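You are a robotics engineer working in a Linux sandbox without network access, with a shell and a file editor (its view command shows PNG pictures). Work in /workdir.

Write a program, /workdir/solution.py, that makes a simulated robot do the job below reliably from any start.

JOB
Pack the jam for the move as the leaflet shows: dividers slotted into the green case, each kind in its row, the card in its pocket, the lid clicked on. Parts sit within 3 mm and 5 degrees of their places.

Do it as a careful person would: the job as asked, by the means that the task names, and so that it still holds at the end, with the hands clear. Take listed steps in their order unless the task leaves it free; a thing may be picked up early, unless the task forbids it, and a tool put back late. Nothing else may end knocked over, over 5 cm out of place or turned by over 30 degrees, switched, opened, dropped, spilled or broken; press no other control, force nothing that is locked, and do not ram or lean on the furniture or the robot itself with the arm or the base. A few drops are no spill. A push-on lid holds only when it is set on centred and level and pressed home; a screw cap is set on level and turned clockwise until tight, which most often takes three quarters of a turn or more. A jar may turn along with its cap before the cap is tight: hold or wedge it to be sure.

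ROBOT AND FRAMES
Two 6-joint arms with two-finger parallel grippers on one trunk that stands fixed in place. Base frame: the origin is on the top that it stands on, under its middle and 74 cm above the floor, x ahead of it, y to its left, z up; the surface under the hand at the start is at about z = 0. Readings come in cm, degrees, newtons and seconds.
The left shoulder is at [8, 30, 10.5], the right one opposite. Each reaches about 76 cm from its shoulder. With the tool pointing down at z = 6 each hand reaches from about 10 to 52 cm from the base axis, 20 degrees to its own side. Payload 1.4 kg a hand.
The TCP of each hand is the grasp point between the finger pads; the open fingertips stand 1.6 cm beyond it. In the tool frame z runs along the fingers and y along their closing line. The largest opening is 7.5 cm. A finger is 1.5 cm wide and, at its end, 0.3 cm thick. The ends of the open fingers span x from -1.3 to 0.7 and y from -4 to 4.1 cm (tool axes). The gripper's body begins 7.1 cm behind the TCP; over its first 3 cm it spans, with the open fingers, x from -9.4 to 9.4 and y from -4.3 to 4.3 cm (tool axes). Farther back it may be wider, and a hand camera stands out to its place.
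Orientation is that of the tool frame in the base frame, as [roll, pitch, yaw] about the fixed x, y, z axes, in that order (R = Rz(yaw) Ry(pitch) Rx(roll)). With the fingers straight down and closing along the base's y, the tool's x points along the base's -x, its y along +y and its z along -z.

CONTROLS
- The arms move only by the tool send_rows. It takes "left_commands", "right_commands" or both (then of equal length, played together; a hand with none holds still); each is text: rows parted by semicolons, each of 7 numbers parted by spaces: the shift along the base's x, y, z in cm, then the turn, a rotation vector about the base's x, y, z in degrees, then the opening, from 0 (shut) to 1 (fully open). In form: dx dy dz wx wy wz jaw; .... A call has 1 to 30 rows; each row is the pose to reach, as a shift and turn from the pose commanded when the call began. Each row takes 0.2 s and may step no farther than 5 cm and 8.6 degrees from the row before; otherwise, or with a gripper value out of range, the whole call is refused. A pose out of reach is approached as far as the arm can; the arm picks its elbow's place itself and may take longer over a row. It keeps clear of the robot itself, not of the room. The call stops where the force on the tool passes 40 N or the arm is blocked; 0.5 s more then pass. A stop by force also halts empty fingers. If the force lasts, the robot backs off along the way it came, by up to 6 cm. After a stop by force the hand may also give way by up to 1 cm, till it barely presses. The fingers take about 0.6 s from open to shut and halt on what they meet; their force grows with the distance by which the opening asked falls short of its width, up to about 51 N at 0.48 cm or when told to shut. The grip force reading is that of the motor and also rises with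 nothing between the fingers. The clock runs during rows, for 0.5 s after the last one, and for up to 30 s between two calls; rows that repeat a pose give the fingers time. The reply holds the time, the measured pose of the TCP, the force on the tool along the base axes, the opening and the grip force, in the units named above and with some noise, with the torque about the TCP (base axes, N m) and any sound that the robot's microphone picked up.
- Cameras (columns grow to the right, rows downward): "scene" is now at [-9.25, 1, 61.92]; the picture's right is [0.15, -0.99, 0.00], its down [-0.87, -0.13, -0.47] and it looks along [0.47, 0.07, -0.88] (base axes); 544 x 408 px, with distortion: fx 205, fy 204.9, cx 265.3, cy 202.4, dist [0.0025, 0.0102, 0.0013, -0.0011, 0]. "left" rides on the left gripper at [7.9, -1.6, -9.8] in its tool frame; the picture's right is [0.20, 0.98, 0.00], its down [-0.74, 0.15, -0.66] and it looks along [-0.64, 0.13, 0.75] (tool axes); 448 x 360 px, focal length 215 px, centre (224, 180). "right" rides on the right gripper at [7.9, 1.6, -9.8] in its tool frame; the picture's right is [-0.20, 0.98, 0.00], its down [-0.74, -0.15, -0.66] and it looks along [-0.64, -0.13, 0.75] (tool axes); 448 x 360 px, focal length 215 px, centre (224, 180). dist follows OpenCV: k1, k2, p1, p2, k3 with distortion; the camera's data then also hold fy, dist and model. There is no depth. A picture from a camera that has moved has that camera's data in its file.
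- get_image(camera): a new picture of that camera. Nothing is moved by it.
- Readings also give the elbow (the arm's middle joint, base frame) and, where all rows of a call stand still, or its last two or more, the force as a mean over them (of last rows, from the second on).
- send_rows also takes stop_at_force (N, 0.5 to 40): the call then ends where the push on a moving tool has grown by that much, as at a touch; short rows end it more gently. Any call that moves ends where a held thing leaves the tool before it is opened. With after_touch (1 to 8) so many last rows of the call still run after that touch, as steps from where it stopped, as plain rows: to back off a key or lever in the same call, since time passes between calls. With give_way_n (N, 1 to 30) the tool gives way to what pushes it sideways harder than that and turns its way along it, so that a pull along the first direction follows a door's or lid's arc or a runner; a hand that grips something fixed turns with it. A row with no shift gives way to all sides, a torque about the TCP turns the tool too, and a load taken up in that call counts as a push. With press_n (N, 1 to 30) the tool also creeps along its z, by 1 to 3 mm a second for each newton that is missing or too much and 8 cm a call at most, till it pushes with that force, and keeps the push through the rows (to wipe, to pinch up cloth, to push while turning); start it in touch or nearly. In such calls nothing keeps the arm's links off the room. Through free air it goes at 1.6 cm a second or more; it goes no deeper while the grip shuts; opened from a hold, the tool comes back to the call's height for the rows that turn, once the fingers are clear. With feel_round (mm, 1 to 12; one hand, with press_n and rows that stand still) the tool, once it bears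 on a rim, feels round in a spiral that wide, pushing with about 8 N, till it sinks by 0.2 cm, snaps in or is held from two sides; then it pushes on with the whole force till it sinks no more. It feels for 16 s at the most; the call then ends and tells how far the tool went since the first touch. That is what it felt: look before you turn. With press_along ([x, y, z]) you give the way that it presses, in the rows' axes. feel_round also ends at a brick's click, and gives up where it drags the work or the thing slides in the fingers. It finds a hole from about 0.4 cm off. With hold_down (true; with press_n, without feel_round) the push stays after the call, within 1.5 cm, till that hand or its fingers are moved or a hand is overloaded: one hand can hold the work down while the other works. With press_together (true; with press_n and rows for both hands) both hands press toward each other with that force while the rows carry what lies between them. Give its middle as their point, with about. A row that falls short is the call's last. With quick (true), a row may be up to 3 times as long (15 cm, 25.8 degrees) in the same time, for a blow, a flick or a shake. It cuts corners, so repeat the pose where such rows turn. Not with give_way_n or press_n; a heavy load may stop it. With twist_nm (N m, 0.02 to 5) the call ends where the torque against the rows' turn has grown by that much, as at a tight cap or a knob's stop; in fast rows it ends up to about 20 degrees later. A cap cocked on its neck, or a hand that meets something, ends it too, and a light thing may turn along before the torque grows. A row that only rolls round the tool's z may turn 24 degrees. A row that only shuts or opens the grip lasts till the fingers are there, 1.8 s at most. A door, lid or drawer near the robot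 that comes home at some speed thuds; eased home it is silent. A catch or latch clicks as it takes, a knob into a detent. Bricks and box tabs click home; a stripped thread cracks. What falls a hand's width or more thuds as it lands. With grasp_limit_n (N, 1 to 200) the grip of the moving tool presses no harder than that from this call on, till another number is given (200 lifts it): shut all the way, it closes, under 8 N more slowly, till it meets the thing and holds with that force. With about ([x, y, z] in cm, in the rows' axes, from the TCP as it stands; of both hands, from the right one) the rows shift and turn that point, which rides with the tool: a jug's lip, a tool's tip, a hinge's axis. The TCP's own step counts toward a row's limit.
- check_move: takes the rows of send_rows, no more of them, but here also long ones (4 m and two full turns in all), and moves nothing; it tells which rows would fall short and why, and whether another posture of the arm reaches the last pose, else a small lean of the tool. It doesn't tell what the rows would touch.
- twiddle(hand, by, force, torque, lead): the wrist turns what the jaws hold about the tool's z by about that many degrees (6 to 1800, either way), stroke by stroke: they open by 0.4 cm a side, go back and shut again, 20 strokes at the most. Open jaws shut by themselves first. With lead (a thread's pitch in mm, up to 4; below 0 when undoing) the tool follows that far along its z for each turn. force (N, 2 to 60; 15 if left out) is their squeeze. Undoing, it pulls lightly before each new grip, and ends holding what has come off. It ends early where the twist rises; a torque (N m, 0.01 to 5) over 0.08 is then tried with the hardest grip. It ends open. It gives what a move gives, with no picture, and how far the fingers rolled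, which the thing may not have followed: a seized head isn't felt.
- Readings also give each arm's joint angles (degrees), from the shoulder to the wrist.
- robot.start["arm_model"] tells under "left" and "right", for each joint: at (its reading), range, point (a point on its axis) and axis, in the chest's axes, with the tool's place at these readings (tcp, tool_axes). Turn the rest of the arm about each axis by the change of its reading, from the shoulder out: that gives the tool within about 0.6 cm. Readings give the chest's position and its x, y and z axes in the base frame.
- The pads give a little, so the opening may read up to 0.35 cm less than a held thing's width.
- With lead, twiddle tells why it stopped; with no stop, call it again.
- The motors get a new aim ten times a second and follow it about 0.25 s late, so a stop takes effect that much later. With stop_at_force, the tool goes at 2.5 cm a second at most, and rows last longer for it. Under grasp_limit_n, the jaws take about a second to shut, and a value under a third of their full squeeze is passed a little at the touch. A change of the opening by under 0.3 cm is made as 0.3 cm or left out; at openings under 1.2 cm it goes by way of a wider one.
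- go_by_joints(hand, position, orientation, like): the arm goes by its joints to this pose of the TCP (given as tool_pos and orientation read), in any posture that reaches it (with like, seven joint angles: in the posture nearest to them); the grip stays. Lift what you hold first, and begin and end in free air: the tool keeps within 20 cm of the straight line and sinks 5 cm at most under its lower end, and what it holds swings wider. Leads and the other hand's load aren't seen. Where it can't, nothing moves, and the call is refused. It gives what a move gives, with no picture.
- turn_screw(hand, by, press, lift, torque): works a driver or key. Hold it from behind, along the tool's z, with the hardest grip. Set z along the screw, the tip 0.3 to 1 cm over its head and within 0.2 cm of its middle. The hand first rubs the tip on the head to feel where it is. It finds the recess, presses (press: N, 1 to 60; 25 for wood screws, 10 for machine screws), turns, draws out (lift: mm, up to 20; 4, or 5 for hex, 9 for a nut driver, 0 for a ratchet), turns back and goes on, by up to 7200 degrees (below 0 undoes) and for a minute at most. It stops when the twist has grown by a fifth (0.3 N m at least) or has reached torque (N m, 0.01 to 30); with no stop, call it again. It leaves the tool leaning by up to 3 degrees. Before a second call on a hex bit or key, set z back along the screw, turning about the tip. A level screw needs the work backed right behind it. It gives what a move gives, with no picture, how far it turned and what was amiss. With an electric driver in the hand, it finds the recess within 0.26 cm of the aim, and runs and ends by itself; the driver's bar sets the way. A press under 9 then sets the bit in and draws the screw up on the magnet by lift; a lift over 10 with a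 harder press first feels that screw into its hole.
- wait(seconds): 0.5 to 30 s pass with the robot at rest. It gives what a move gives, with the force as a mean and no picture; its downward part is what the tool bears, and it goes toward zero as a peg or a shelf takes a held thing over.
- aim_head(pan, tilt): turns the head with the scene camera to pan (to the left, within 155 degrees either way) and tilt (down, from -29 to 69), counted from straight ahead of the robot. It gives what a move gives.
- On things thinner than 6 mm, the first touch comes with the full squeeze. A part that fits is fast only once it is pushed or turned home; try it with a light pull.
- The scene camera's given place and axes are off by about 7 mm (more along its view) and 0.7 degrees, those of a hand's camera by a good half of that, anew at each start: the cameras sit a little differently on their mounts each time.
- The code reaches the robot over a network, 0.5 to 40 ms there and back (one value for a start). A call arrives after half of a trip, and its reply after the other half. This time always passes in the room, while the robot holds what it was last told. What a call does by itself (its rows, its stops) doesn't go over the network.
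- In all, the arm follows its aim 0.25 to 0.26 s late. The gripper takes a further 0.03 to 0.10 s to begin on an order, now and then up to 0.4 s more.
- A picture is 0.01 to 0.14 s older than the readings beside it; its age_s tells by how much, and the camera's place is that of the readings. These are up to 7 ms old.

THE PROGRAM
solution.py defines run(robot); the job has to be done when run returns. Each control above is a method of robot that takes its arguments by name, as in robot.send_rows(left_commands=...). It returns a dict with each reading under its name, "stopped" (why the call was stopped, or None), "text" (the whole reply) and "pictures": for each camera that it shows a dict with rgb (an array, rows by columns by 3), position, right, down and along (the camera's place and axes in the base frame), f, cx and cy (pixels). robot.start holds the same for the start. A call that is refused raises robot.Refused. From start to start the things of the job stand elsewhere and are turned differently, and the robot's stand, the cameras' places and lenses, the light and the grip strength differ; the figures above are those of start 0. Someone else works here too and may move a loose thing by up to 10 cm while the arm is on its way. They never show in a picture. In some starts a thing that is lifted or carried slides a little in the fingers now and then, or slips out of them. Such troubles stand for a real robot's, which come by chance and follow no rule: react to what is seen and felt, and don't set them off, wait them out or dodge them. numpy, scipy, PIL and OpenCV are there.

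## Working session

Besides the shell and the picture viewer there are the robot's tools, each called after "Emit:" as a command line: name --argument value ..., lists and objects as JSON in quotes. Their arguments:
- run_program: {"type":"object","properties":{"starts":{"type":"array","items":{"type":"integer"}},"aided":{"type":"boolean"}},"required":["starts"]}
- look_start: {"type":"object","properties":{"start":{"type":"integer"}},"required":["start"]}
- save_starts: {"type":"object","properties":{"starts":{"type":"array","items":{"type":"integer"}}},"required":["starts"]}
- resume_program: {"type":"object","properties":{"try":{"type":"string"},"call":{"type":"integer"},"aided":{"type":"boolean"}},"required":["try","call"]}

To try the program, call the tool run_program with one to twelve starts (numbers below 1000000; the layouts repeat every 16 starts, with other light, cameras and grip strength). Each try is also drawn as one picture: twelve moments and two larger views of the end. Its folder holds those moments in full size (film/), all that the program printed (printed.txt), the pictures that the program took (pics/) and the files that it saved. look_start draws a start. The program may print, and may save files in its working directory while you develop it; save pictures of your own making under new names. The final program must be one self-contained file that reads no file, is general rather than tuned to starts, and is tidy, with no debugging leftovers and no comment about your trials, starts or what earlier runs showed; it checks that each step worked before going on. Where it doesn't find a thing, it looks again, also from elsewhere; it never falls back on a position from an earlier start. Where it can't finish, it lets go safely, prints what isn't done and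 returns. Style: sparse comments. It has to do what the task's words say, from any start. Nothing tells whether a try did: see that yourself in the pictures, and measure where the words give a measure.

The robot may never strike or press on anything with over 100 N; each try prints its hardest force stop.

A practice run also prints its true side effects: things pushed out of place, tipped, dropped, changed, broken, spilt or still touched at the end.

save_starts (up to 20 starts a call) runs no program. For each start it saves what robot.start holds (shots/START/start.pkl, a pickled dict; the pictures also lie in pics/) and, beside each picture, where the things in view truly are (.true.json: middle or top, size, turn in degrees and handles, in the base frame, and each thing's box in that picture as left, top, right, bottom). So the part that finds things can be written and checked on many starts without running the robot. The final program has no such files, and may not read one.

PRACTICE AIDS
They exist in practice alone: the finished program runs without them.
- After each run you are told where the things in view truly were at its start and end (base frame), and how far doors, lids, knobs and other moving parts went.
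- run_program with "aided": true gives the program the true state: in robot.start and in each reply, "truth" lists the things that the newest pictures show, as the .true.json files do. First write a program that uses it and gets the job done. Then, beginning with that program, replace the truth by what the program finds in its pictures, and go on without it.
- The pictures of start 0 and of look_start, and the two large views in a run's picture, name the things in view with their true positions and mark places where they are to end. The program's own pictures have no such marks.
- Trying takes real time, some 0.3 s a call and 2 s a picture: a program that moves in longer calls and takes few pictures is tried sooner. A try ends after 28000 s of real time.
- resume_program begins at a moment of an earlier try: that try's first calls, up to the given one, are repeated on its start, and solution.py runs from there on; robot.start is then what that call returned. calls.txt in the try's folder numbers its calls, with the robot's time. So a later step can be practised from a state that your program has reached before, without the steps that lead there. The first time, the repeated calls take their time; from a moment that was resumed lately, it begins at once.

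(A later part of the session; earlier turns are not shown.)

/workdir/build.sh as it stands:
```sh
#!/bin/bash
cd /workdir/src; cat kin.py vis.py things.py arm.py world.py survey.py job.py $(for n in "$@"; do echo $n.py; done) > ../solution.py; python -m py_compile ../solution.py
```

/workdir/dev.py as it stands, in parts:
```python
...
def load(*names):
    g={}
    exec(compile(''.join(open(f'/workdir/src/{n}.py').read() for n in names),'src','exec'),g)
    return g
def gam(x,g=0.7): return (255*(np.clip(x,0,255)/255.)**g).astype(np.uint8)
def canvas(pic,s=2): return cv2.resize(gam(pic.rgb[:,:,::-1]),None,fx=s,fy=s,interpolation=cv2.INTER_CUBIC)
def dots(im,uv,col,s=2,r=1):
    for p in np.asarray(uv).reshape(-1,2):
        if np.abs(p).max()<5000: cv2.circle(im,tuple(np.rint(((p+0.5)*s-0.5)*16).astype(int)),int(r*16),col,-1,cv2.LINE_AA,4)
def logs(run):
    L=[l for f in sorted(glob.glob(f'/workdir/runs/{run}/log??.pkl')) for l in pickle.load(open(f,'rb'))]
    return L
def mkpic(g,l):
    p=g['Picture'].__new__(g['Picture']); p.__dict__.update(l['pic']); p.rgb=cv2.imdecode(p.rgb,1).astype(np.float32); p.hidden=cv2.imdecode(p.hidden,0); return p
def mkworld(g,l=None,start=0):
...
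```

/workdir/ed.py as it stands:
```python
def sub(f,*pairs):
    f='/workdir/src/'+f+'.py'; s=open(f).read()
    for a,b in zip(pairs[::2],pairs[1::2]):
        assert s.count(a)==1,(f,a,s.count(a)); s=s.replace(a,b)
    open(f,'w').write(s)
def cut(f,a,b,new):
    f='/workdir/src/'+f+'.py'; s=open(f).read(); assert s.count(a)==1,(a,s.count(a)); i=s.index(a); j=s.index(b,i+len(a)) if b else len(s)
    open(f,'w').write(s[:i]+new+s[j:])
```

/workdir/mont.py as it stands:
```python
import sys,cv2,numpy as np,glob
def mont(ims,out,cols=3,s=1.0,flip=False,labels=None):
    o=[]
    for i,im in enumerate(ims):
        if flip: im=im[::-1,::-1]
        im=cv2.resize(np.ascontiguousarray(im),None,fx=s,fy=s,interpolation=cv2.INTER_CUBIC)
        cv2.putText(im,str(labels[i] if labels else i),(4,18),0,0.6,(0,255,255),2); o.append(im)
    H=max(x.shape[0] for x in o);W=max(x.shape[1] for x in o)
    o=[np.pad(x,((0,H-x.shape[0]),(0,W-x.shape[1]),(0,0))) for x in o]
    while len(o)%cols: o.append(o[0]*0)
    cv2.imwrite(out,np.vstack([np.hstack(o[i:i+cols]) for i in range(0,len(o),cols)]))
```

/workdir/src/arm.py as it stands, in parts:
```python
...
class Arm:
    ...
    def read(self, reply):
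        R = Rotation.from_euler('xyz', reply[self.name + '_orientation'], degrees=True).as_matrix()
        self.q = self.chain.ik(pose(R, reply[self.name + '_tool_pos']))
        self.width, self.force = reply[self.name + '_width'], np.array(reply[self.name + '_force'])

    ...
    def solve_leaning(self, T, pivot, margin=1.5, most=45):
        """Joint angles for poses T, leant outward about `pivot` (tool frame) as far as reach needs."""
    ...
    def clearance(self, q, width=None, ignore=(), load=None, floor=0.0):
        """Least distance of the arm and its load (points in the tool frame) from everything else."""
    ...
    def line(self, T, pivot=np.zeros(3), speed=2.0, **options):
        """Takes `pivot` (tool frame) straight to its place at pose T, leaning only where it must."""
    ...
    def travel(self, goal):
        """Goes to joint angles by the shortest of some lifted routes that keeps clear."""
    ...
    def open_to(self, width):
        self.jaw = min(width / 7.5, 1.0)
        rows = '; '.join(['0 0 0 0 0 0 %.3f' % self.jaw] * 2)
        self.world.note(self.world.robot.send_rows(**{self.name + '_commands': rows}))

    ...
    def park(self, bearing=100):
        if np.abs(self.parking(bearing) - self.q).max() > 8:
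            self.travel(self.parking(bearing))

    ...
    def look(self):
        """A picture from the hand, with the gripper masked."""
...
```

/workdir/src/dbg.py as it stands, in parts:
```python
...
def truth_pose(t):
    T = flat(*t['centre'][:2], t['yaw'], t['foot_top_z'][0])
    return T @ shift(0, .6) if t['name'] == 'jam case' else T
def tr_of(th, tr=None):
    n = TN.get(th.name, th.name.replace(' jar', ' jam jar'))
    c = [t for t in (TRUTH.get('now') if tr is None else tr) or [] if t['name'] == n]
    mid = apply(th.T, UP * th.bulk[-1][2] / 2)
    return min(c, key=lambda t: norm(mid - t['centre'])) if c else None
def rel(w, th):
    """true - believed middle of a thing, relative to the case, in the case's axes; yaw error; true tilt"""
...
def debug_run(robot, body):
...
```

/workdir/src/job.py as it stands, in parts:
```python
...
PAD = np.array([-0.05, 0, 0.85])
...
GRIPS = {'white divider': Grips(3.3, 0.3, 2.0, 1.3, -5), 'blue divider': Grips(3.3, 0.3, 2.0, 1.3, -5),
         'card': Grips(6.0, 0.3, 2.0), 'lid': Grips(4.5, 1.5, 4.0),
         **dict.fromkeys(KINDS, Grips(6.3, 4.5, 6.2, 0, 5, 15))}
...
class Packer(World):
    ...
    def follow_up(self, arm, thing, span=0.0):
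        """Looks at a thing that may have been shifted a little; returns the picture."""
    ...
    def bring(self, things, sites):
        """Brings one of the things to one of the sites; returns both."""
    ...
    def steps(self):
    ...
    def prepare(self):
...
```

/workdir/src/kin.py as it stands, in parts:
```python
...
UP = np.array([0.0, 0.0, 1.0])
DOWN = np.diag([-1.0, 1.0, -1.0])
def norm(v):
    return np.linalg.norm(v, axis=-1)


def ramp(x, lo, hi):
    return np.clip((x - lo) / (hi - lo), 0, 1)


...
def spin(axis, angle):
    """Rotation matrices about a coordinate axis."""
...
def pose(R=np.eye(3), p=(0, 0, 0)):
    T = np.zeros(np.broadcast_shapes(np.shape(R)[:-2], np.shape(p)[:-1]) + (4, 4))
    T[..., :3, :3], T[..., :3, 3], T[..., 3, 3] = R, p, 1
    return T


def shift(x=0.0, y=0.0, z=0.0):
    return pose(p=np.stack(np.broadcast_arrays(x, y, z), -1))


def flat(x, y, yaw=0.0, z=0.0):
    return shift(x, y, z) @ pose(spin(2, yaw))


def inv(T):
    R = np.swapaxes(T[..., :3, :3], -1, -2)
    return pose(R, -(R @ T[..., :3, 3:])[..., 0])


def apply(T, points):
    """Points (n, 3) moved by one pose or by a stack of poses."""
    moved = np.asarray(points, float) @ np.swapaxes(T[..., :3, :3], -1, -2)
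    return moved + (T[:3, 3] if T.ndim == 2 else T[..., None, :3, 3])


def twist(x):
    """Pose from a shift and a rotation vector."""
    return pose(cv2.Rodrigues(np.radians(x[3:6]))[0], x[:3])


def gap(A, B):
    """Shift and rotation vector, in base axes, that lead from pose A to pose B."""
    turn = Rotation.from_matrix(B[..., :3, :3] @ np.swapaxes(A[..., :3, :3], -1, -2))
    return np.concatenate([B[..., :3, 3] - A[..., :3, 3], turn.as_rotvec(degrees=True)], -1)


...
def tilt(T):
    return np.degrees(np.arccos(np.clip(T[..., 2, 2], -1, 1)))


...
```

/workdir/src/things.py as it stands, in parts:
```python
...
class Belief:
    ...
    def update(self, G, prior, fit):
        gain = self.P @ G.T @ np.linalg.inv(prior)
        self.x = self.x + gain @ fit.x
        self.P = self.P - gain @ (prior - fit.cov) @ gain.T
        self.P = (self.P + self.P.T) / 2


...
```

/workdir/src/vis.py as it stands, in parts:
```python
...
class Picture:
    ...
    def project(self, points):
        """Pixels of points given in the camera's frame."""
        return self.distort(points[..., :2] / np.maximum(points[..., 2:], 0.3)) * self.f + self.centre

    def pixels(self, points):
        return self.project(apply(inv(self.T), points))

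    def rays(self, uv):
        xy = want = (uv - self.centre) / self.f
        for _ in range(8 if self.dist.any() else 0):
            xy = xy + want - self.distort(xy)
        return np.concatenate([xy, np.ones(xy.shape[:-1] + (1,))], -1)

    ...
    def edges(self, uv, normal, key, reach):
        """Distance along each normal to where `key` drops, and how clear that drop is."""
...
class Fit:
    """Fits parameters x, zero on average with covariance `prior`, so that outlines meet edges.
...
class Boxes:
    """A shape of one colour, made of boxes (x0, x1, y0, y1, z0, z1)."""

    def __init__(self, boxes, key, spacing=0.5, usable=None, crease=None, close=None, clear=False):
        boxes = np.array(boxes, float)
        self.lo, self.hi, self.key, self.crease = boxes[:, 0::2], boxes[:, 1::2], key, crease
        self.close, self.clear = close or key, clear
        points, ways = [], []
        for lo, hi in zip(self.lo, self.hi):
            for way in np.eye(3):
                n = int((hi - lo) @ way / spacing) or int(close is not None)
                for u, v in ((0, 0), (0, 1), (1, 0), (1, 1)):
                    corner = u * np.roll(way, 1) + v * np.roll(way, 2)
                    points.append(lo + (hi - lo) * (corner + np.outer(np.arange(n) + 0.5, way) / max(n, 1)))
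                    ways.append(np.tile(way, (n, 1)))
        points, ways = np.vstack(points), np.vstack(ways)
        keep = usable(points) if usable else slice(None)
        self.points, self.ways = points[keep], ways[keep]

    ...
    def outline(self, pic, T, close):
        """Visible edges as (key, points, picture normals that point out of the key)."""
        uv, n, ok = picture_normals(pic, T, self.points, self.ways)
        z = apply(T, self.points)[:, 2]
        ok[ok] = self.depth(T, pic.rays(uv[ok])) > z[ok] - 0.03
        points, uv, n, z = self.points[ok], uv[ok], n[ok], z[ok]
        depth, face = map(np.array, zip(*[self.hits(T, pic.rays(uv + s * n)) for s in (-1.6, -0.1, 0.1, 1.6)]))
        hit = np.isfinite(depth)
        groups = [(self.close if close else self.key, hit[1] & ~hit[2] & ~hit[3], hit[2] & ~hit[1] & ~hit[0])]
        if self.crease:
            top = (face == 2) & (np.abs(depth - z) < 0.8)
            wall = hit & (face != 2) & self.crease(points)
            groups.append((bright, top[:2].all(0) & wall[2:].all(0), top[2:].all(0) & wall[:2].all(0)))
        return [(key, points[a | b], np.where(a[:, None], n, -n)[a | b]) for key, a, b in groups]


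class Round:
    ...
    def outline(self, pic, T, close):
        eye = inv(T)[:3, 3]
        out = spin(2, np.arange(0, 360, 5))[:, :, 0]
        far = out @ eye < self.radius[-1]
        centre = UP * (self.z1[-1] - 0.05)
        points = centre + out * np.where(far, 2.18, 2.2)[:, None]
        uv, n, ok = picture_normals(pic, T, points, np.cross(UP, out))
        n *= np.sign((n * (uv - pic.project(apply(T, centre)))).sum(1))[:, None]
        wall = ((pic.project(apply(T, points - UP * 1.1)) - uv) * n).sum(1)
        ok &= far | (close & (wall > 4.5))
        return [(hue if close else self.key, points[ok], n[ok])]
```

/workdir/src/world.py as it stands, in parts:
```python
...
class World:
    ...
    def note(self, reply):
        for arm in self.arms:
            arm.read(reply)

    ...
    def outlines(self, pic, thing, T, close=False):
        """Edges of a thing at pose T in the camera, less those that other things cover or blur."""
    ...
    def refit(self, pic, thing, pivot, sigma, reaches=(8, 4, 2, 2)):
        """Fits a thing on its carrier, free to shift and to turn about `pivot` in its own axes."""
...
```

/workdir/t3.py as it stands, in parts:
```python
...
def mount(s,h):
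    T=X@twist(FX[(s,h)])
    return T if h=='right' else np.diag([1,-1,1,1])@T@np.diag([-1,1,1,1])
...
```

View /workdir/v/a.png

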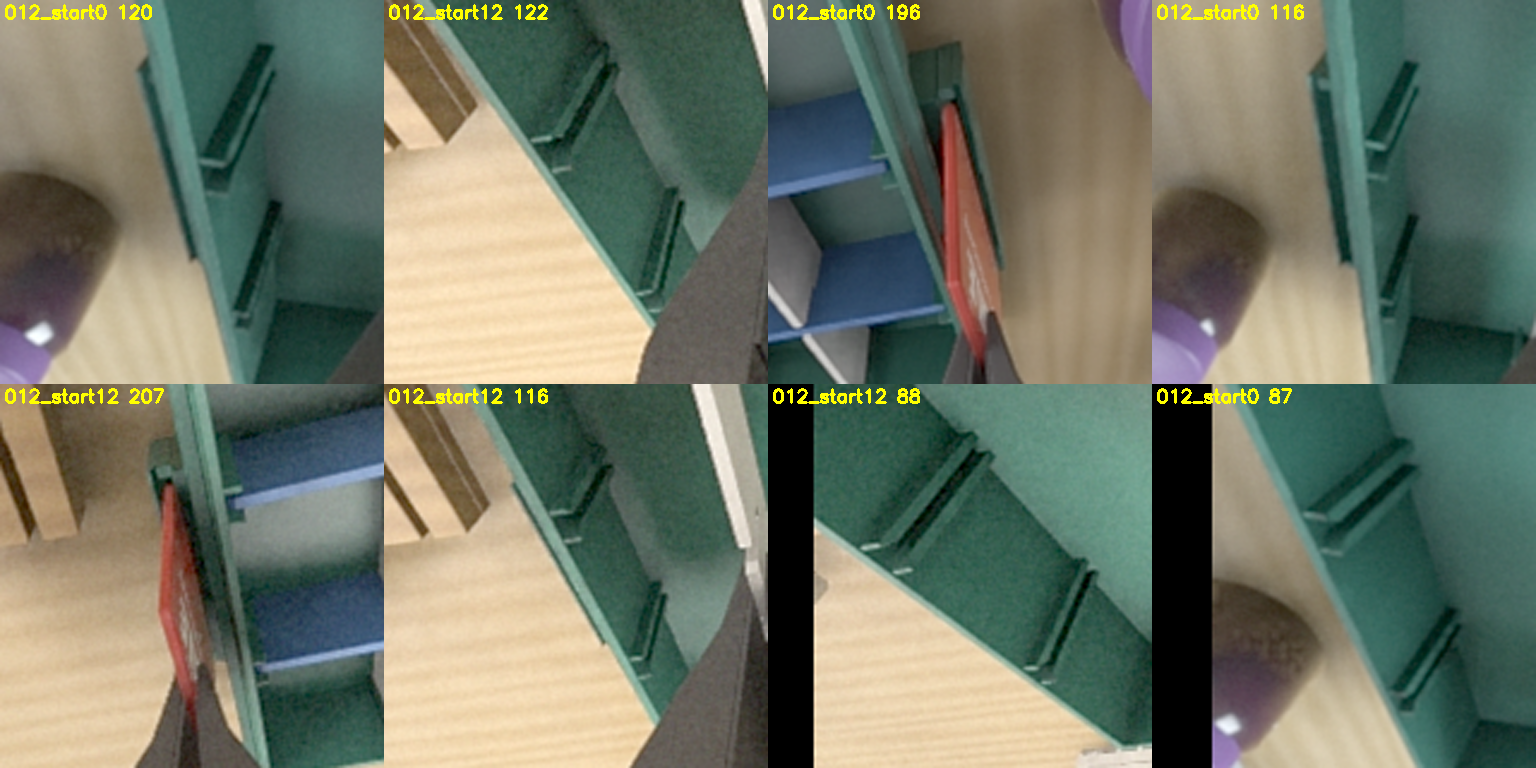

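```bash
cd /workdir; cat > src/ex7.py <<'E'
def press(w, arm):
    T = arm.T
    for d in (0.5, 1, 1.5, 2, 3, 4, 5, 6):
        stop = arm.line(shift(z=-d) @ T, PAD, 0.5)
        r = w.robot.wait(seconds=0.6); w.note(r); arm.look()
        print('PRESS', d, stop, arm.force, gap(T, arm.T), rel(w, w.lid), [l for l in r['text'].split('\n') if 'ound' in l])
        if stop: break
    arm.line(T, PAD, 1)
def body(w):
    Packer.press_lid = press
    w.prepare()
    a = w.arms[1]; a.open_to(7.5)
    for turn, y, lean, back in [(0, -10.3, -15, 3), (0, -11.5, -15, 0), (90, -10.3, -15, 3), (90, -10.3, 0, 0), (45, -10.3, 0, 1)]:
        T = w.case.T @ flat(0, y, turn) @ pose(spin(1, -lean) @ DOWN, (back, 0, 7.7))
        q, l = a.solve_leaning(T, np.zeros(3), 2)
        if l < 20 and a.clearance(q) > 0.4: a.travel(q); w.follow_up(a, w.case); print('pocket view', w.robot.n)
    w.bring(*list(w.steps())[-1])
    a.park()
def run(robot): debug_run(robot, body)
E
./build.sh dbg ex7
```

```text
(no output)
```

Emit:
run_program --starts '[0,3]' --aided true

```text
start 0: the program ran to its end; ended at 197 s after 134 calls; force stops 0; side effects: none; picture: runs/013_start0/film.png
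truly, at the start (base frame, cm): jam case middle [27.1, 15.1, 2.6], turned -90.0 degrees; white divider middle [36.7, -4.5, 3.0], turned 155.0 degrees; blue divider middle [34.2, -9.9, 3.0], turned 155.0 degrees; white divider middle [35.4, -7.2, 3.0], turned 155.0 degrees; blue divider middle [32.9, -12.7, 3.0], turned 155.0 degrees; fragile card middle [31.6, -15.4, 4.2], turned 155.0 degrees; cherry jam jar middle [24.1, 32.4, 3.4], turned -98.0 degrees; cherry jam jar middle [43.3, 37.4, 3.4], turned 53.0 degrees; peach jam jar middle [34.2, 34.0, 3.4], turned -115.0 degrees; peach jam jar middle [14.2, 47.1, 3.4], turned -55.0 degrees; peach jam jar middle [34.7, 46.8, 3.4], turned -75.0 degrees; fig jam jar middle [0.3, 18.0, 3.4], turned -115.0 degrees; fig jam jar middle [25.7, 54.9, 3.4], turned 25.0 degrees; fig jam jar middle [10.9, 9.5, 3.4], turned -38.0 degrees; clear lid middle [27.7, -33.6, 2.8], turned -169.0 degrees; slotted block middle [34.2, -9.9, 1.1], turned -115.0 degrees
truly, at the end (base frame, cm): jam case middle [27.2, 14.9, 2.6], turned -90.0 degrees; white divider middle [36.7, -4.5, 3.0], turned 155.0 degrees; blue divider middle [34.2, -9.9, 3.0], turned 155.0 degrees; white divider middle [35.4, -7.2, 3.0], turned 155.0 degrees; blue divider middle [32.9, -12.7, 3.0], turned 155.0 degrees; fragile card middle [31.6, -15.4, 4.2], turned 155.0 degrees; cherry jam jar middle [24.1, 32.4, 3.4], turned -98.0 degrees; cherry jam jar middle [23.8, 41.5, 3.4], turned 169.0 degrees; cherry jam jar middle [43.3, 37.4, 3.4], turned 53.0 degrees; peach jam jar middle [34.2, 34.0, 3.4], turned -115.0 degrees; peach jam jar middle [14.2, 47.1, 3.4], turned -55.0 degrees; peach jam jar middle [34.7, 46.8, 3.4], turned -75.0 degrees; fig jam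 jar middle [0.3, 18.0, 3.4], turned -115.0 degrees; fig jam jar middle [25.7, 54.9, 3.4], turned 25.0 degrees; fig jam jar middle [10.9, 9.5, 3.4], turned -38.0 degrees; clear lid middle [27.7, 14.9, 7.3], turned -90.0 degrees
 79 width 1.56
  82 see case [-0.02 -0.    0.02 -0.05 -0.03  0.13] [ 0.01 -0.02 -0.1 ] 0.62/93
  82 refit lid [-0.22 -0.03  0.11 -0.26  0.21  0.07] 0.65/51 z 7.79 | true [ 0.6 -0.2 10.7] err [ 0.22 -0.07  0.11] yaw 0.5 tilt 1.0/0.8
  settle 0.34
  86 see case [ 0.01 -0.04  0.03 -0.17 -0.16  0.  ] [-0.01 -0.01 -0.04] 0.56/84
  86 refit lid [-0.02 -0.02  0.07 -0.1  -0.05 -0.06] 0.58/47 z 5.29 | true [ 0.3 -0.1  8.2] err [ 0.25 -0.04  0.12] yaw -0.1 tilt 1.0/1.1
  settle 0.11
  92 see case [ 0.03 -0.01  0.01 -0.09 -0.22 -0.11] [-0.02 -0.01  0.09] 0.59/89
  92 refit lid [-0.16 -0.01  0.09 -0.18  0.12 -0.  ] 0.57/46 z 5.78 | true [ 0.4 -0.   8.7] err [ 0.32 -0.01  0.12] yaw 0.1 tilt 1.0/0.4
  settle 0.17
  98 see case [ 0.02 -0.01  0.03 -0.01 -0.14 -0.01] [-0.01  0.   -0.  ] 0.49/71
  98 refit lid [-0.1  -0.02  0.09 -0.12  0.02 -0.04] 0.70/56 z 4.48 | true [0.  0.1 7.3] err [0.19 0.11 0.02] yaw 0.0 tilt 0.0/0.5
  100 see case [-0.   -0.   -0.02 -0.09 -0.01 -0.03] [ 0.   -0.    0.05] 0.51/75
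  100 refit lid [-0.1  -0.01  0.07 -0.07  0.   -0.  ] 0.72/58 z 4.68 | true [ 0.  -0.   7.5] err [0.14 0.02 0.02] yaw -0.1 tilt 0.0/0.4
  settle 0.16
  104 see case [-0.02  0.    0.03  0.07  0.03  0.06] [ 0.02 -0.   -0.06] 0.48/71
  104 refit lid [-0.09 -0.01  0.08 -0.09  0.05 -0.01] 0.71/57 z 4.51 | true [ 0.  -0.   7.4] err [ 0.1  -0.    0.09] yaw 0.0 tilt 1.0/0.7
PRESS 0.5 None [0.6 0.5 0.2] [-0.02 -0.03  0.12  0.62 -0.35 -0.03]  | true [ 0.1 -0.   7.5] err [0.19 0.01 0.06] yaw 0.0 tilt 1.0/1.4 []
PRESS 1 None [-1.3  0.2  2.5] [ 0.   -0.08  0.06  1.12 -0.18 -0.1 ]  | true [ 0.1 -0.   7.5] err [ 0.17 -0.01  0.12] yaw 0.1 tilt 1.0/1.8 []
PRESS 1.5 None [ 0.7 -0.8  3.3] [-0.09 -0.03  0.04  1.42 -0.66  0.  ]  | true [ 0.1 -0.   7.5] err [0.23 0.06 0.14] yaw -0.0 tilt 1.0/2.3 []
PRESS 2 None [ 0.2 -0.1  5.1] [ 0.01 -0.05 -0.09  1.96 -0.6  -0.1 ]  | true [ 0.1 -0.   7.4] err [ 0.23 -0.03  0.17] yaw 0.1 tilt 1.0/2.8 []
PRESS 3 None [ 0.  -1.8  6. ] [-0.11  0.07 -0.16  2.73 -0.93 -0.05]  | true [ 0.  -0.   7.4] err [0.28 0.08 0.23] yaw 0.0 tilt 1.0/3.6 []
PRESS 4 None [-0.7 -2.2 10.2] [ 0.05  0.03 -0.32  3.54 -1.12 -0.3 ]  | true [ 0.  -0.   7.3] err [ 0.27 -0.1   0.28] yaw 0.3 tilt 1.0/4.4 []
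PRESS 5 None [ 0.4 -2.8 13.5] [-0.25  0.18 -0.37  4.45 -1.28  0.  ]  | true [ 0.  -0.   7.3] err [0.46 0.2  0.32] yaw -0.1 tilt 1.0/5.3 []
PRESS 6 None [-1.1 -4.1 13.7] [-0.15  0.14 -0.42  4.96 -1.28 -0.07]  | true [ 0.  -0.   7.3] err [0.45 0.1  0.37] yaw 0.0 tilt 1.0/5.8 []
END t=196/234

start 3: the program ran to its end; ended at 186 s after 126 calls; force stops 0; side effects: none; picture: runs/013_start3/film.png
truly, at the start (base frame, cm): jam case middle [35.4, -3.4, 2.6], turned 89.0 degrees; white divider middle [39.4, -20.6, 3.0], turned 176.0 degrees; blue divider middle [39.1, -26.6, 3.0], turned 176.0 degrees; white divider middle [39.2, -23.6, 3.0], turned 176.0 degrees; blue divider middle [38.9, -29.6, 3.0], turned 176.0 degrees; fragile card middle [38.7, -32.6, 4.2], turned 176.0 degrees; cherry jam jar middle [25.6, 34.2, 3.4], turned 83.0 degrees; cherry jam jar middle [33.6, 11.9, 3.4], turned 15.0 degrees; cherry jam jar middle [38.1, 36.8, 3.4], turned -149.0 degrees; peach jam jar middle [28.5, 24.7, 3.4], turned 140.0 degrees; peach jam jar middle [54.7, 18.9, 3.4], turned -16.0 degrees; peach jam jar middle [51.0, 36.2, 3.4], turned -102.0 degrees; fig jam jar middle [43.4, 12.2, 3.4], turned 139.0 degrees; fig jam jar middle [17.4, -18.1, 3.4], turned 58.0 degrees; fig jam jar middle [5.8, 8.4, 3.4], turned 96.0 degrees; clear lid middle [34.4, -52.2, 2.8], turned 47.0 degrees
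truly, at the end (base frame, cm): jam case middle [35.1, -4.1, 2.6], turned 90.0 degrees; white divider middle [39.4, -20.6, 3.0], turned 176.0 degrees; blue divider middle [39.1, -26.6, 3.0], turned 176.0 degrees; white divider middle [39.2, -23.6, 3.0], turned 176.0 degrees; blue divider middle [38.9, -29.6, 3.0], turned 176.0 degrees; fragile card middle [38.7, -32.6, 4.2], turned 176.0 degrees; cherry jam jar middle [25.6, 34.2, 3.4], turned 83.0 degrees; cherry jam jar middle [33.6, 11.9, 3.4], turned 15.0 degrees; cherry jam jar middle [38.1, 36.8, 3.4], turned -149.0 degrees; peach jam jar middle [28.5, 24.7, 3.4], turned 140.0 degrees; peach jam jar middle [54.7, 18.9, 3.4], turned -16.0 degrees; peach jam jar middle [51.0, 36.2, 3.4], turned -102.0 degrees; fig jam jar middle [43.4, 12.2, 3.4], turned 139.0 degrees; fig jam jar middle [17.4, -18.1, 3.4], turned 58.0 degrees; fig jam jar middle [5.8, 8.4, 3.4], turned 96.0 degrees; clear lid middle [34.5, -4.1, 7.2], turned 90.0 degrees
  0. -0.] 0.61/93
  80 refit lid [-0.04  0.02  0.    0.07  0.31 -0.01] 0.71/55 z 7.88 | true [-0.11 -0.1  10.7 ] err [-0.15  0.07  0.02] yaw -0.2 tilt 0.0/0.2
  settle 0.18
  82 see case [ 0.02 -0.   -0.02 -0.17 -0.09  0.02] [-0.01  0.01 -0.02] 0.58/90
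  82 refit lid [-0.05  0.02 -0.01  0.05  0.24 -0.02] 0.67/52 z 5.28 | true [-0.11  0.2   8.1 ] err [-0.05  0.08  0.02] yaw -0.1 tilt 1.0/0.7
  settle 0.08
  88 see case [ 0.   -0.01 -0.   -0.14 -0.06  0.  ] [-0.    0.   -0.01] 0.58/90
  88 refit lid [-0.11  0.01  0.01  0.04  0.1   0.02] 0.67/52 z 5.68 | true [-0.11 -0.    8.5 ] err [-0.13  0.03  0.02] yaw 0.1 tilt 0.0/0.0
  settle 0.03
  91 see case [-0.02 -0.    0.03  0.1  -0.1   0.02] [ 0.02 -0.01 -0.01] 0.56/86
  91 refit lid [-0.05  0.02  0.01  0.08  0.3  -0.02] 0.64/50 z 4.53 | true [-0.01 -0.    7.3 ] err [-0.09  0.02 -0.03] yaw -0.0 tilt 0.0/0.4
  93 see case [ 0.    0.01 -0.01 -0.07 -0.12 -0.01] [ 0.01 -0.01  0.04] 0.59/89
  93 refit lid [-0.06  0.02  0.01  0.06  0.26 -0.02] 0.64/50 z 4.87 | true [-0.01 -0.    7.7 ] err [-0.09  0.02  0.03] yaw 0.2 tilt 0.0/0.2
  settle 0.11
  97 see case [-0.01 -0.    0.05 -0.01 -0.08  0.03] [ 0.01 -0.01 -0.02] 0.60/90
  97 refit lid [-0.07  0.02  0.    0.08  0.21  0.01] 0.65/51 z 4.54 | true [-0.11 -0.    7.3 ] err [-0.15 -0.04 -0.04] yaw 0.2 tilt 0.0/0.7
PRESS 0.5 None [1.  0.9 0.8] [-0.06 -0.05  0.04  0.43 -0.44 -0.02]  | true [-0.11 -0.    7.4 ] err [-0.12 -0.08  0.01] yaw 0.2 tilt 1.0/1.3 []
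PRESS 1 None [0.6 2.7 4.8] [-0.04 -0.05  0.01  0.55 -0.6  -0.  ]  | true [-0.11 -0.    7.4 ] err [-0.12 -0.05  0.04] yaw 0.2 tilt 1.0/1.5 []
PRESS 1.5 None [1.8 2.2 5.9] [-0.11 -0.04 -0.    1.08 -1.23 -0.03]  | true [-0.11  0.1   7.4 ] err [-0.16  0.01  0.05] yaw 0.2 tilt 1.0/2.3 []
PRESS 2 None [0.1 0.2 6.8] [-0.03 -0.11 -0.08  1.59 -1.32 -0.  ]  | true [-0.11 -0.    7.4 ] err [-0.12 -0.01  0.13] yaw 0.1 tilt 1.0/2.7 []
PRESS 3 None [ 1.1  1.  12.2] [-0.12  0.02 -0.2   1.86 -1.72  0.08]  | true [-0.11 -0.    7.3 ] err [-0.25 -0.09  0.15] yaw 0.0 tilt 1.0/3.2 []
PRESS 4 None [ 0.7  0.4 17.1] [-0.09 -0.04 -0.3   2.52 -2.15 -0.05]  | true [-0.11  0.1   7.3 ] err [-0.23  0.07  0.24] yaw 0.1 tilt 1.0/4.0 []
PRESS 5 None [ 0.9 -0.2 21.5] [-0.15  0.03 -0.32  3.28 -2.67 -0.  ]  | true [-0.01  0.1   7.3 ] err [-0.23  0.03  0.26] yaw 0.1 tilt 1.0/4.9 []
   HEARD 119 heard: snap
PRESS 6 None [-1.6 -0.1 23.2] [-0.08  0.08 -0.51  3.74 -3.2  -0.28]  | true [-0.01 -0.    7.2 ] err [-0.3   0.02  0.34] yaw 0.3 tilt 0.0/5.6 []
END t=186/218
```

```bash
cd /workdir; grep -h "pocket view" runs/013_start*/printed.txt; tail -5 runs/013_start3/calls.txt | cut -c1-250; python - <<'E'
from dev import *
import re
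g=load('kin','vis','things','arm','world','survey','job'); globals().update(g)
ims=[];lab=[]
for r in('013_start0','013_start3'):
    ns=[int(x) for x in re.findall(r'pocket view (\d+)',open(f'runs/{r}/printed.txt').read())]
    for l in logs(r):
        if l['n'] in ns:
            w=mkworld(g,l); p=mkpic(g,l); u,v=p.pixels(apply(w.case.T,[[0,-10,3.0]]))[0].astype(int)
            im=canvas(p,3); im=gam(im,.8)
            dots(im,p.pixels(apply(w.case.T,[[x,y,3.2] for x in(-3.2,3.2) for y in(-10.42,-10.12)])),(0,0,255),3,1.5)
            ims.append(np.pad(im,((300,300),(300,300),(0,0)))[3*v+60:3*v+540,3*u+60:3*u+540]); lab.append(f"{r} {l['n']}")
mont(ims[:6],'v/a.png',3,1,labels=lab)
E
```

```text
pocket view 64
pocket view 66
pocket view 68
pocket view 64
122 176.5 s send_rows
123 177.6 s send_rows
124 178.9 s send_rows
125 182.5 s send_rows
126 186.0 s send_rows
```

View /workdir/v/a.png

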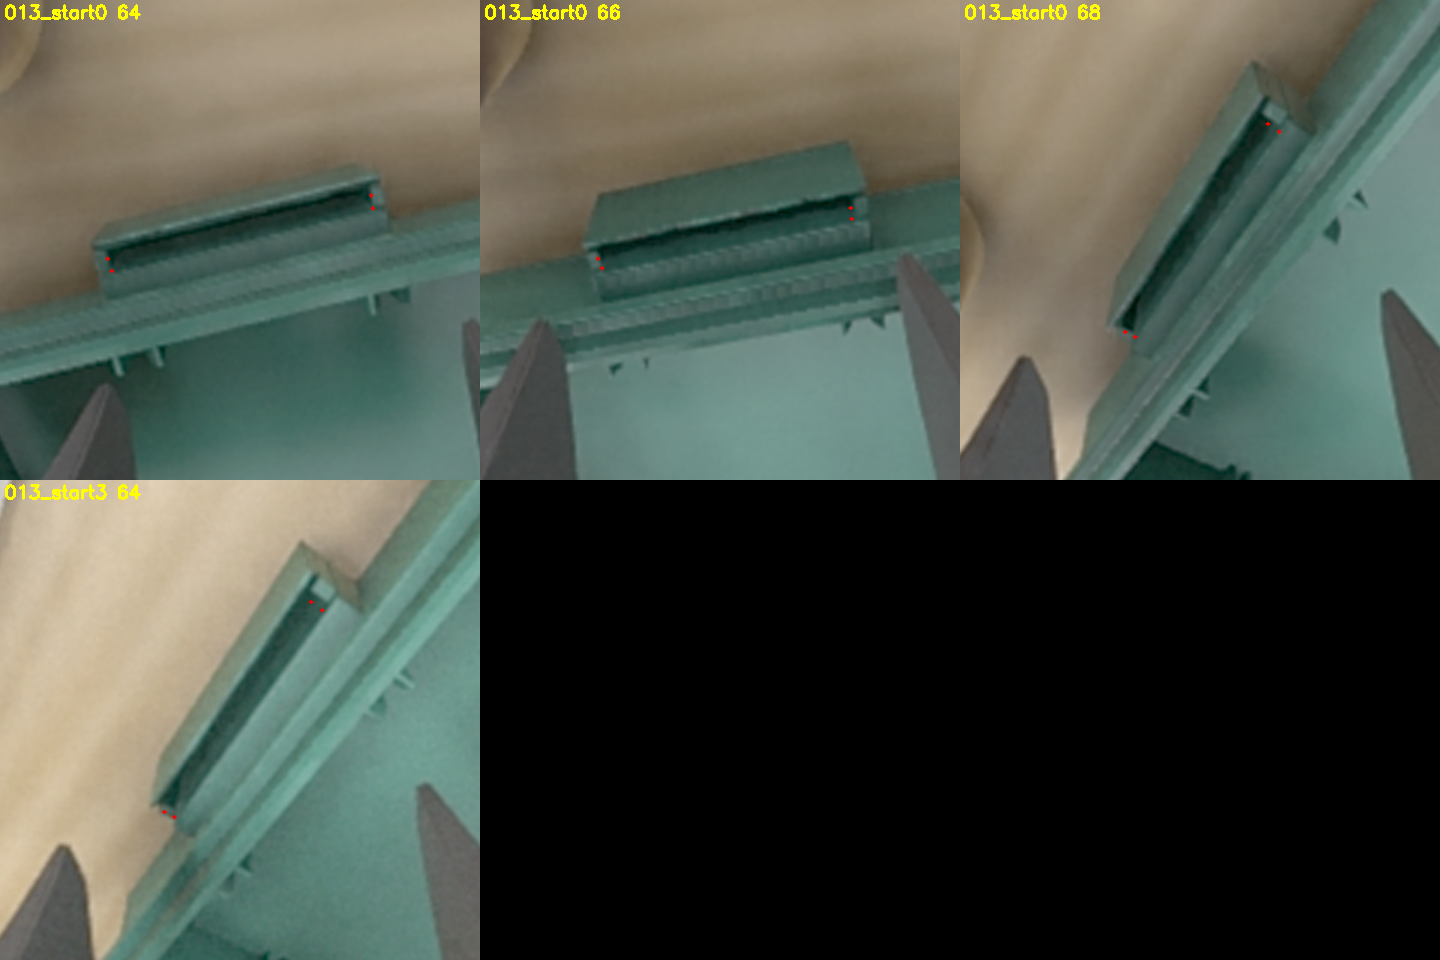

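```bash
cd /workdir; cat > t8.py <<'E'
from dev import *
g=load('kin','vis','things','arm','world','survey','job','dbg'); globals().update(g)
from collections import defaultdict
res=defaultdict(list)
for r in sys.argv[1:]:
    for l in logs(r):
        if l['tag']=='scene': continue
        w=mkworld(g,l); a=[a for a in w.arms if a.name==l['tag']][0]; th=a.held
        if not th or norm(th.xy-w.case.xy)>12: continue
        p=mkpic(g,l); c=tr_of(w.case,l['truth']); t=tr_of(th,l['truth'])
        if not c or not t: continue
        C0=inv(p.T)@w.case.T
        f=Fit(p,lambda y,cl:w.outlines(p,w.case,twist(y)@C0,cl),lambda y:twist(y)@C0,np.diag([.3,.3,.3,.6,.6,.6])**2,(6,3,2,2))
        C=twist(f.x)@C0; h=th.bulk[-1][2]/2
        true=apply(a.mount@C@inv(truth_pose(c)),t['centre'])
        e0=true-apply(th.local,UP*h)
        f2,loc=w.refit(p,th,GRIPS[th.name].point,(.5,.1,.5,.15,.3,.15)); e1=true-apply(loc,UP*h)
        f3,loc=w.refit(p,th,GRIPS[th.name].point,(.5,.1,.5,.15,5,.15)); e2=true-apply(loc,UP*h)
        res[r,a.name,th.name].append(np.r_[e0,e1,e2,f3.x[4],np.sqrt(np.diag(f3.cov))[[0,2,4]]])
for k,v in res.items():
    v=np.array(v); m=v.mean(0); s=v.std(0); print(*k,len(v),'\n  belief',m[:3],s[:3],'shift',m[3:6],s[3:6],'free',m[6:10],s[6:10],'cov',m[10:])
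E
python t8.py 012_start0 012_start12 013_start0 013_start3
```

```text
012_start0 left white divider 12 
  belief [ 0.03  0.01 -0.03] [0.03 0.03 0.03] shift [ 0.01 -0.   -0.05] [0.04 0.03 0.03] free [ 0.02  0.   -0.01 -0.39] [0.04 0.03 0.04 0.29] cov [0.2  0.18 0.84]
012_start0 left blue divider 12 
  belief [ 0.05 -0.07 -0.03] [0.03 0.03 0.05] shift [ 0.04 -0.1  -0.18] [0.03 0.03 0.05] free [ 0.05 -0.1  -0.14 -0.35] [0.04 0.03 0.05 0.29] cov [0.2  0.19 0.94]
012_start0 right card 6 
  belief [ 0.15 -0.02 -0.12] [0.06 0.04 0.11] shift [ 0.14 -0.01 -0.14] [0.06 0.04 0.11] free [ 0.15 -0.01 -0.11 -0.76] [0.06 0.04 0.13 0.21] cov [0.21 0.25 1.61]
012_start0 left cherry jar 18 
  belief [-0.16 -0.    0.2 ] [0.07 0.04 0.06] shift [-0.09 -0.01  0.14] [0.09 0.04 0.08] free [-0.14 -0.    0.18  0.06] [0.1  0.04 0.08 0.88] cov [0.2  0.17 1.32]
012_start0 left peach jar 12 
  belief [-0.18 -0.    0.18] [0.03 0.03 0.08] shift [-0.32  0.03  0.3 ] [0.17 0.04 0.12] free [-0.1   0.02  0.11 -1.51] [0.07 0.04 0.15 1.13] cov [0.21 0.19 1.51]
012_start12 right white divider 12 
  belief [ 0.01  0.01 -0.03] [0.02 0.03 0.02] shift [ 0.01  0.02 -0.07] [0.03 0.04 0.04] free [ 0.01  0.02 -0.07  0.04] [0.03 0.04 0.04 0.11] cov [0.1  0.23 0.86]
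012_start12 right blue divider 12 
  belief [ 0.04  0.04 -0.04] [0.03 0.03 0.03] shift [ 0.03  0.05 -0.16] [0.03 0.03 0.03] free [ 0.03  0.05 -0.16  0.04] [0.03 0.03 0.05 0.52] cov [0.15 0.24 0.92]
012_start12 right card 4 
  belief [ 0.29  0.   -0.18] [0.07 0.04 0.05] shift [ 0.35  0.03 -0.28] [0.1  0.04 0.08] free [ 0.35  0.03 -0.28 -0.19] [0.1  0.04 0.07 0.22] cov [0.15 0.3  1.15]
013_start0 right lid 14 
  belief [ 0.24 -0.02 -0.18] [0.08 0.04 0.06] shift [-0.15 -0.02 -0.03] [0.28 0.07 0.21] free [ 0.03 -0.04  0.04  1.56] [0.17 0.1  0.06 2.07] cov [0.12 0.02 0.22]
013_start3 right lid 14 
  belief [ 0.17 -0.01 -0.01] [0.06 0.08 0.06] shift [-0.12 -0.09  0.06] [0.29 0.11 0.15] free [ 0.06 -0.09  0.11  1.33] [0.11 0.09 0.19 1.54] cov [0.1  0.04 0.28]
```

```bash
cd /workdir; cat > t9.py <<'E'
from dev import *
g=load('kin','vis','things','arm','world','survey','job','dbg'); globals().update(g)
ims=[]
for r,n in (('013_start0',92),('013_start3',88),('013_start3',119),('013_start3',76)):
    l=min([l for l in logs(r) if l['tag']!='scene'],key=lambda l:abs(l['n']-n))
    w=mkworld(g,l); p=mkpic(g,l); th=w.lid; c=tr_of(w.case,l['truth']); t=tr_of(th,l['truth']); print(l['n'],t)
    im=canvas(p,2)
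    T=inv(p.T)@th.T
    if th.carrier:
        C0=inv(p.T)@w.case.T
        f=Fit(p,lambda y,cl:w.outlines(p,w.case,twist(y)@C0,cl),lambda y:twist(y)@C0,np.diag([.3,.3,.3,.6,.6,.6])**2,(6,3,2,2))
        C=twist(f.x)@C0; T=C@inv(truth_pose(c))@flat(*t['centre'][:2],t['yaw'],t['centre'][2]-2.8)
    for k,P,N in w.outlines(p,th,T): dots(im,p.project(apply(T,P)),(0,0,255))
    ims.append(im[:580])
mont(ims,'v/a.png',2,1)
E
python t9.py
```

```text
92 {'name': 'clear lid', 'centre': [27.7, 14.7, 8.7], 'size': [19.2, 19.2, 5.6], 'yaw': -90.0, 'tilt': 1, 'foot_top_z': [5.7, 11.6]}
88 {'name': 'clear lid', 'centre': [34.8, -3.5, 8.5], 'size': [19.2, 19.2, 5.6], 'yaw': 89.0, 'tilt': 0, 'foot_top_z': [5.6, 11.4]}
118 {'name': 'clear lid', 'centre': [34.7, -3.4, 7.3], 'size': [19.2, 19.2, 5.6], 'yaw': 89.0, 'tilt': 1, 'foot_top_z': [4.4, 10.2]}
76 {'name': 'clear lid', 'centre': [34.3, -52.0, 5.3], 'size': [19.2, 19.2, 5.6], 'yaw': 47.0, 'tilt': 1, 'foot_top_z': [2.4, 8.3]}
```

View /workdir/v/a.png

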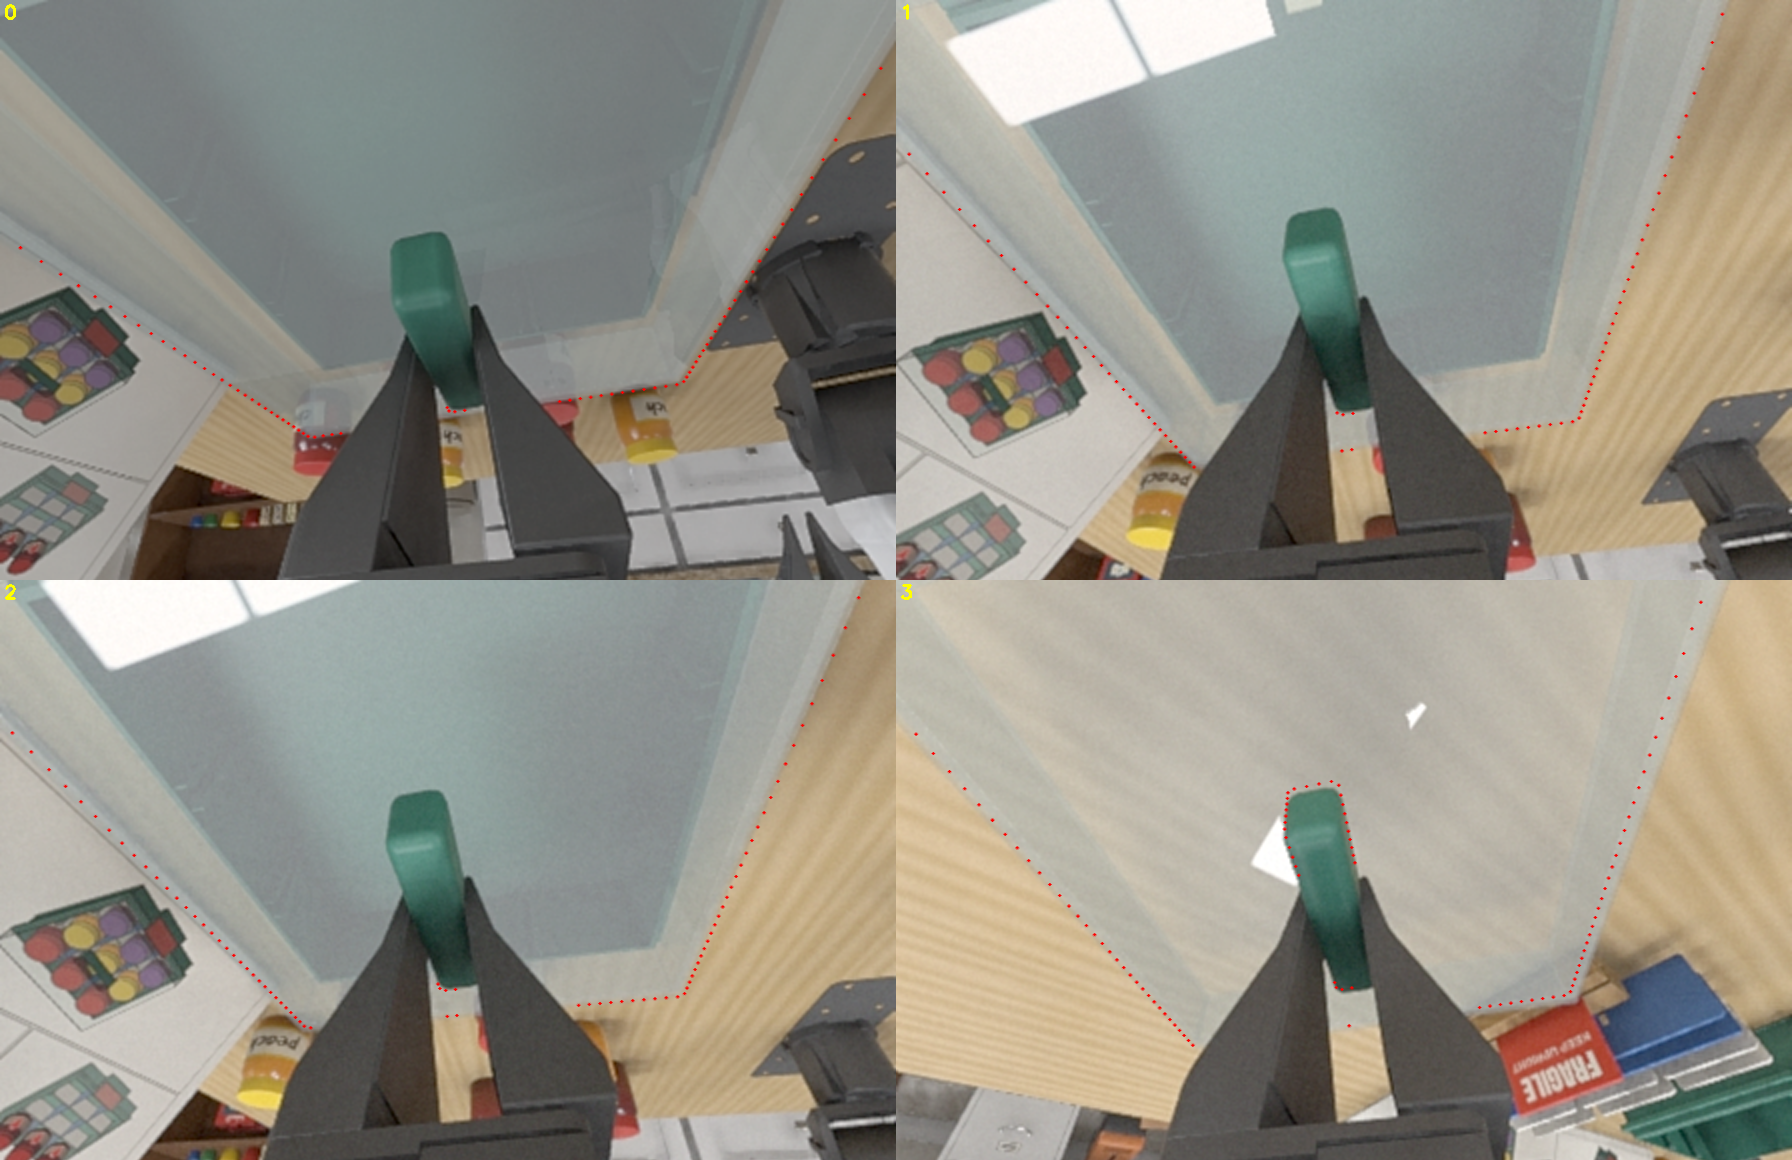

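```bash
cd /workdir; python - <<'E'
from ed import *
sub('vis',
"crease=None, close=None, clear=False):\n        boxes = np.array(boxes, float)",
"crease=None, close=None, clear=False, rounding=0.0):\n        boxes = np.array(boxes, float) + np.tile([rounding, -rounding], 3)",
"self.close, self.clear = close or key, clear","self.close, self.clear, self.rounding = close or key, clear, rounding",
"        return [(key, points[a | b], np.where(a[:, None], n, -n)[a | b]) for key, a, b in groups]",
"""        groups = [(key, a | b, np.where(a[:, None], n, -n)) for key, a, b in groups]
        out = np.c_[groups[0][2], -(groups[0][2] * pic.rays(uv)[:, :2]).sum(1)]
        points = points + self.rounding * (out / norm(out)[:, None]) @ T[:3, :3]
        return [(key, points[used], normals[used]) for key, used, normals in groups]""",
"np.where(far, 2.18, 2.2)[:, None]","2.23")
E
cat > t10.py <<'E'
from dev import *
g=load('kin','vis','things','arm','world','survey','job','dbg'); globals().update(g)
from scipy.optimize import least_squares
D=[]
for r in sys.argv[1:]:
  for l in logs(r):
    if l['tag']=='scene' or l['n']<68: continue
    w=mkworld(g,l); p=mkpic(g,l); th=w.lid; c=tr_of(w.case,l['truth']); t=tr_of(th,l['truth'])
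    if l['tag']!='right' or not t or norm(th.xy-p.T[:2,3])>16 or tilt(th.T)>1.5: continue
    T=inv(p.T)@th.T; sg=np.r_[.3,.3,.3,.6,.6,.6]
    if th.carrier and norm(th.xy-w.case.xy)<3:
        if len(D)%2 and np.random.rand()<.5: continue
        C0=inv(p.T)@w.case.T
        f=Fit(p,lambda y,cl:w.outlines(p,w.case,twist(y)@C0,cl),lambda y:twist(y)@C0,np.diag([.1,.1,.1,.3,.3,.3])**2,(6,3,2,2))
        C=twist(f.x)@C0; T=C@inv(truth_pose(c))@flat(*t['centre'][:2],t['yaw'],t['centre'][2]-2.8); sg=np.r_[.1,.1,.1,.6,.6,.6]
    D.append([p,T,sg,np.zeros(6),w])
def shapes(th): return [Boxes([(-th[0],th[0],-th[1],th[1],th[2],th[3])],green,.3,close=hue,rounding=th[4]),Boxes([(-th[5],th[5],-th[5],th[5],0,th[6])],pale,usable=lambda p:p[:,2]>1,clear=True)]
th0=np.array([3.5,.75,3.2,5.6,.3,9.6,3.2]); ts=np.array([.3,.1,.5,.03,.2,.03,.3]); th=th0.copy()
for it,reach in enumerate((6,4,3,3,2)):
    rows=[];rhs=[];n=7+6*len(D)
    for i,(p,T,sg,x,w) in enumerate(D):
        Tx=T@twist(x); S=shapes(th)
        for k,s in enumerate(S):
            key,P,N=s.outline(p,Tx,True)[0]
            if not len(P): continue
            d,q=p.edges(p.project(apply(Tx,P)),N,key,reach); ac=lambda P,T:(p.project(apply(T,P))*N).sum(1); now=ac(P,Tx); J=np.zeros((len(P),n))
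            for j in range(6): J[:,7+6*i+j]=(ac(P,T@twist(x+np.eye(6)[j]*1e-3))-now)*1e3
            for j in range(7):
                P2=shapes(th+np.eye(7)[j]*1e-5)[k].outline(p,Tx,True)[0][1]
                if len(P2)==len(P): J[:,j]=(ac(P2,Tx)-now)*1e5
            wt=np.sqrt(ramp(q,.08,.3))/(1+(d/max(.4*reach,.8))**2); rows.append(J*wt[:,None]); rhs.append(d*wt)
    sig=np.r_[ts,np.concatenate([d[2] for d in D])]; cur=np.r_[th-th0,np.concatenate([d[3] for d in D])]
    A=np.vstack(rows+[np.diag(1/sig)]); b=np.concatenate(rhs+[-cur/sig]); s=np.linalg.lstsq(A,b,rcond=None)[0]; th=th+s[:7]
    for i,d in enumerate(D): d[3]=d[3]+s[7+6*i:13+6*i]
    print(th,np.sqrt(np.diag(np.linalg.inv(A.T@A)))[:7],b.std())
for d in D: print(d[2][0],d[3])
E
python t10.py 013_start0 013_start3
```

```text
[3.48 0.78 3.2  5.54 0.3  9.57 3.24] [0.02 0.   0.5  0.02 0.2  0.02 0.03] 0.7076280176550267
[3.54 0.81 3.25 5.58 0.45 9.56 3.25] [0.04 0.01 0.05 0.03 0.09 0.02 0.03] 0.3541522324016091
[3.53 0.8  3.26 5.58 0.44 9.56 3.25] [0.04 0.01 0.05 0.03 0.09 0.02 0.03] 0.2824964819201048
[3.53 0.8  3.27 5.58 0.43 9.57 3.24] [0.04 0.01 0.05 0.03 0.09 0.02 0.03] 0.27578061128663217
[3.53 0.8  3.26 5.59 0.43 9.57 3.24] [0.04 0.01 0.05 0.03 0.09 0.02 0.03] 0.23889819260510645
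0.3 [ 0.05 -0.11 -0.49 -0.86  0.3   0.09]
0.3 [-0.13 -0.11  0.01 -0.78  0.15 -0.26]
0.3 [-0.17 -0.08  0.03 -0.68  0.15 -0.24]
0.3 [-0.16 -0.07  0.11 -0.5  -0.05  0.09]
0.1 [-0.    0.11 -0.    1.09  0.1  -0.31]
0.1 [-0.04  0.07 -0.06 -0.21 -0.95  0.02]
0.1 [-0.02  0.08  0.01  0.42 -0.8  -0.09]
0.1 [ 0.02  0.   -0.01  0.35  0.63  0.04]
0.1 [-0.04  0.01  0.03  0.88  1.1   0.02]
0.3 [-0.13 -0.06 -0.07 -0.11  1.19 -0.23]
0.3 [-0.14 -0.01 -0.07  0.04  1.16 -0.09]
0.3 [-0.06 -0.02 -0.06 -0.21  0.9  -0.18]
0.1 [ 0.04 -0.06 -0.06  0.3   0.52  0.22]
0.1 [-0.02  0.01  0.07  0.24  0.09 -0.04]
0.1 [ 0.01 -0.03 -0.06  0.12  0.26 -0.13]
0.1 [ 0.1   0.04  0.   -0.6  -0.47  0.02]
```

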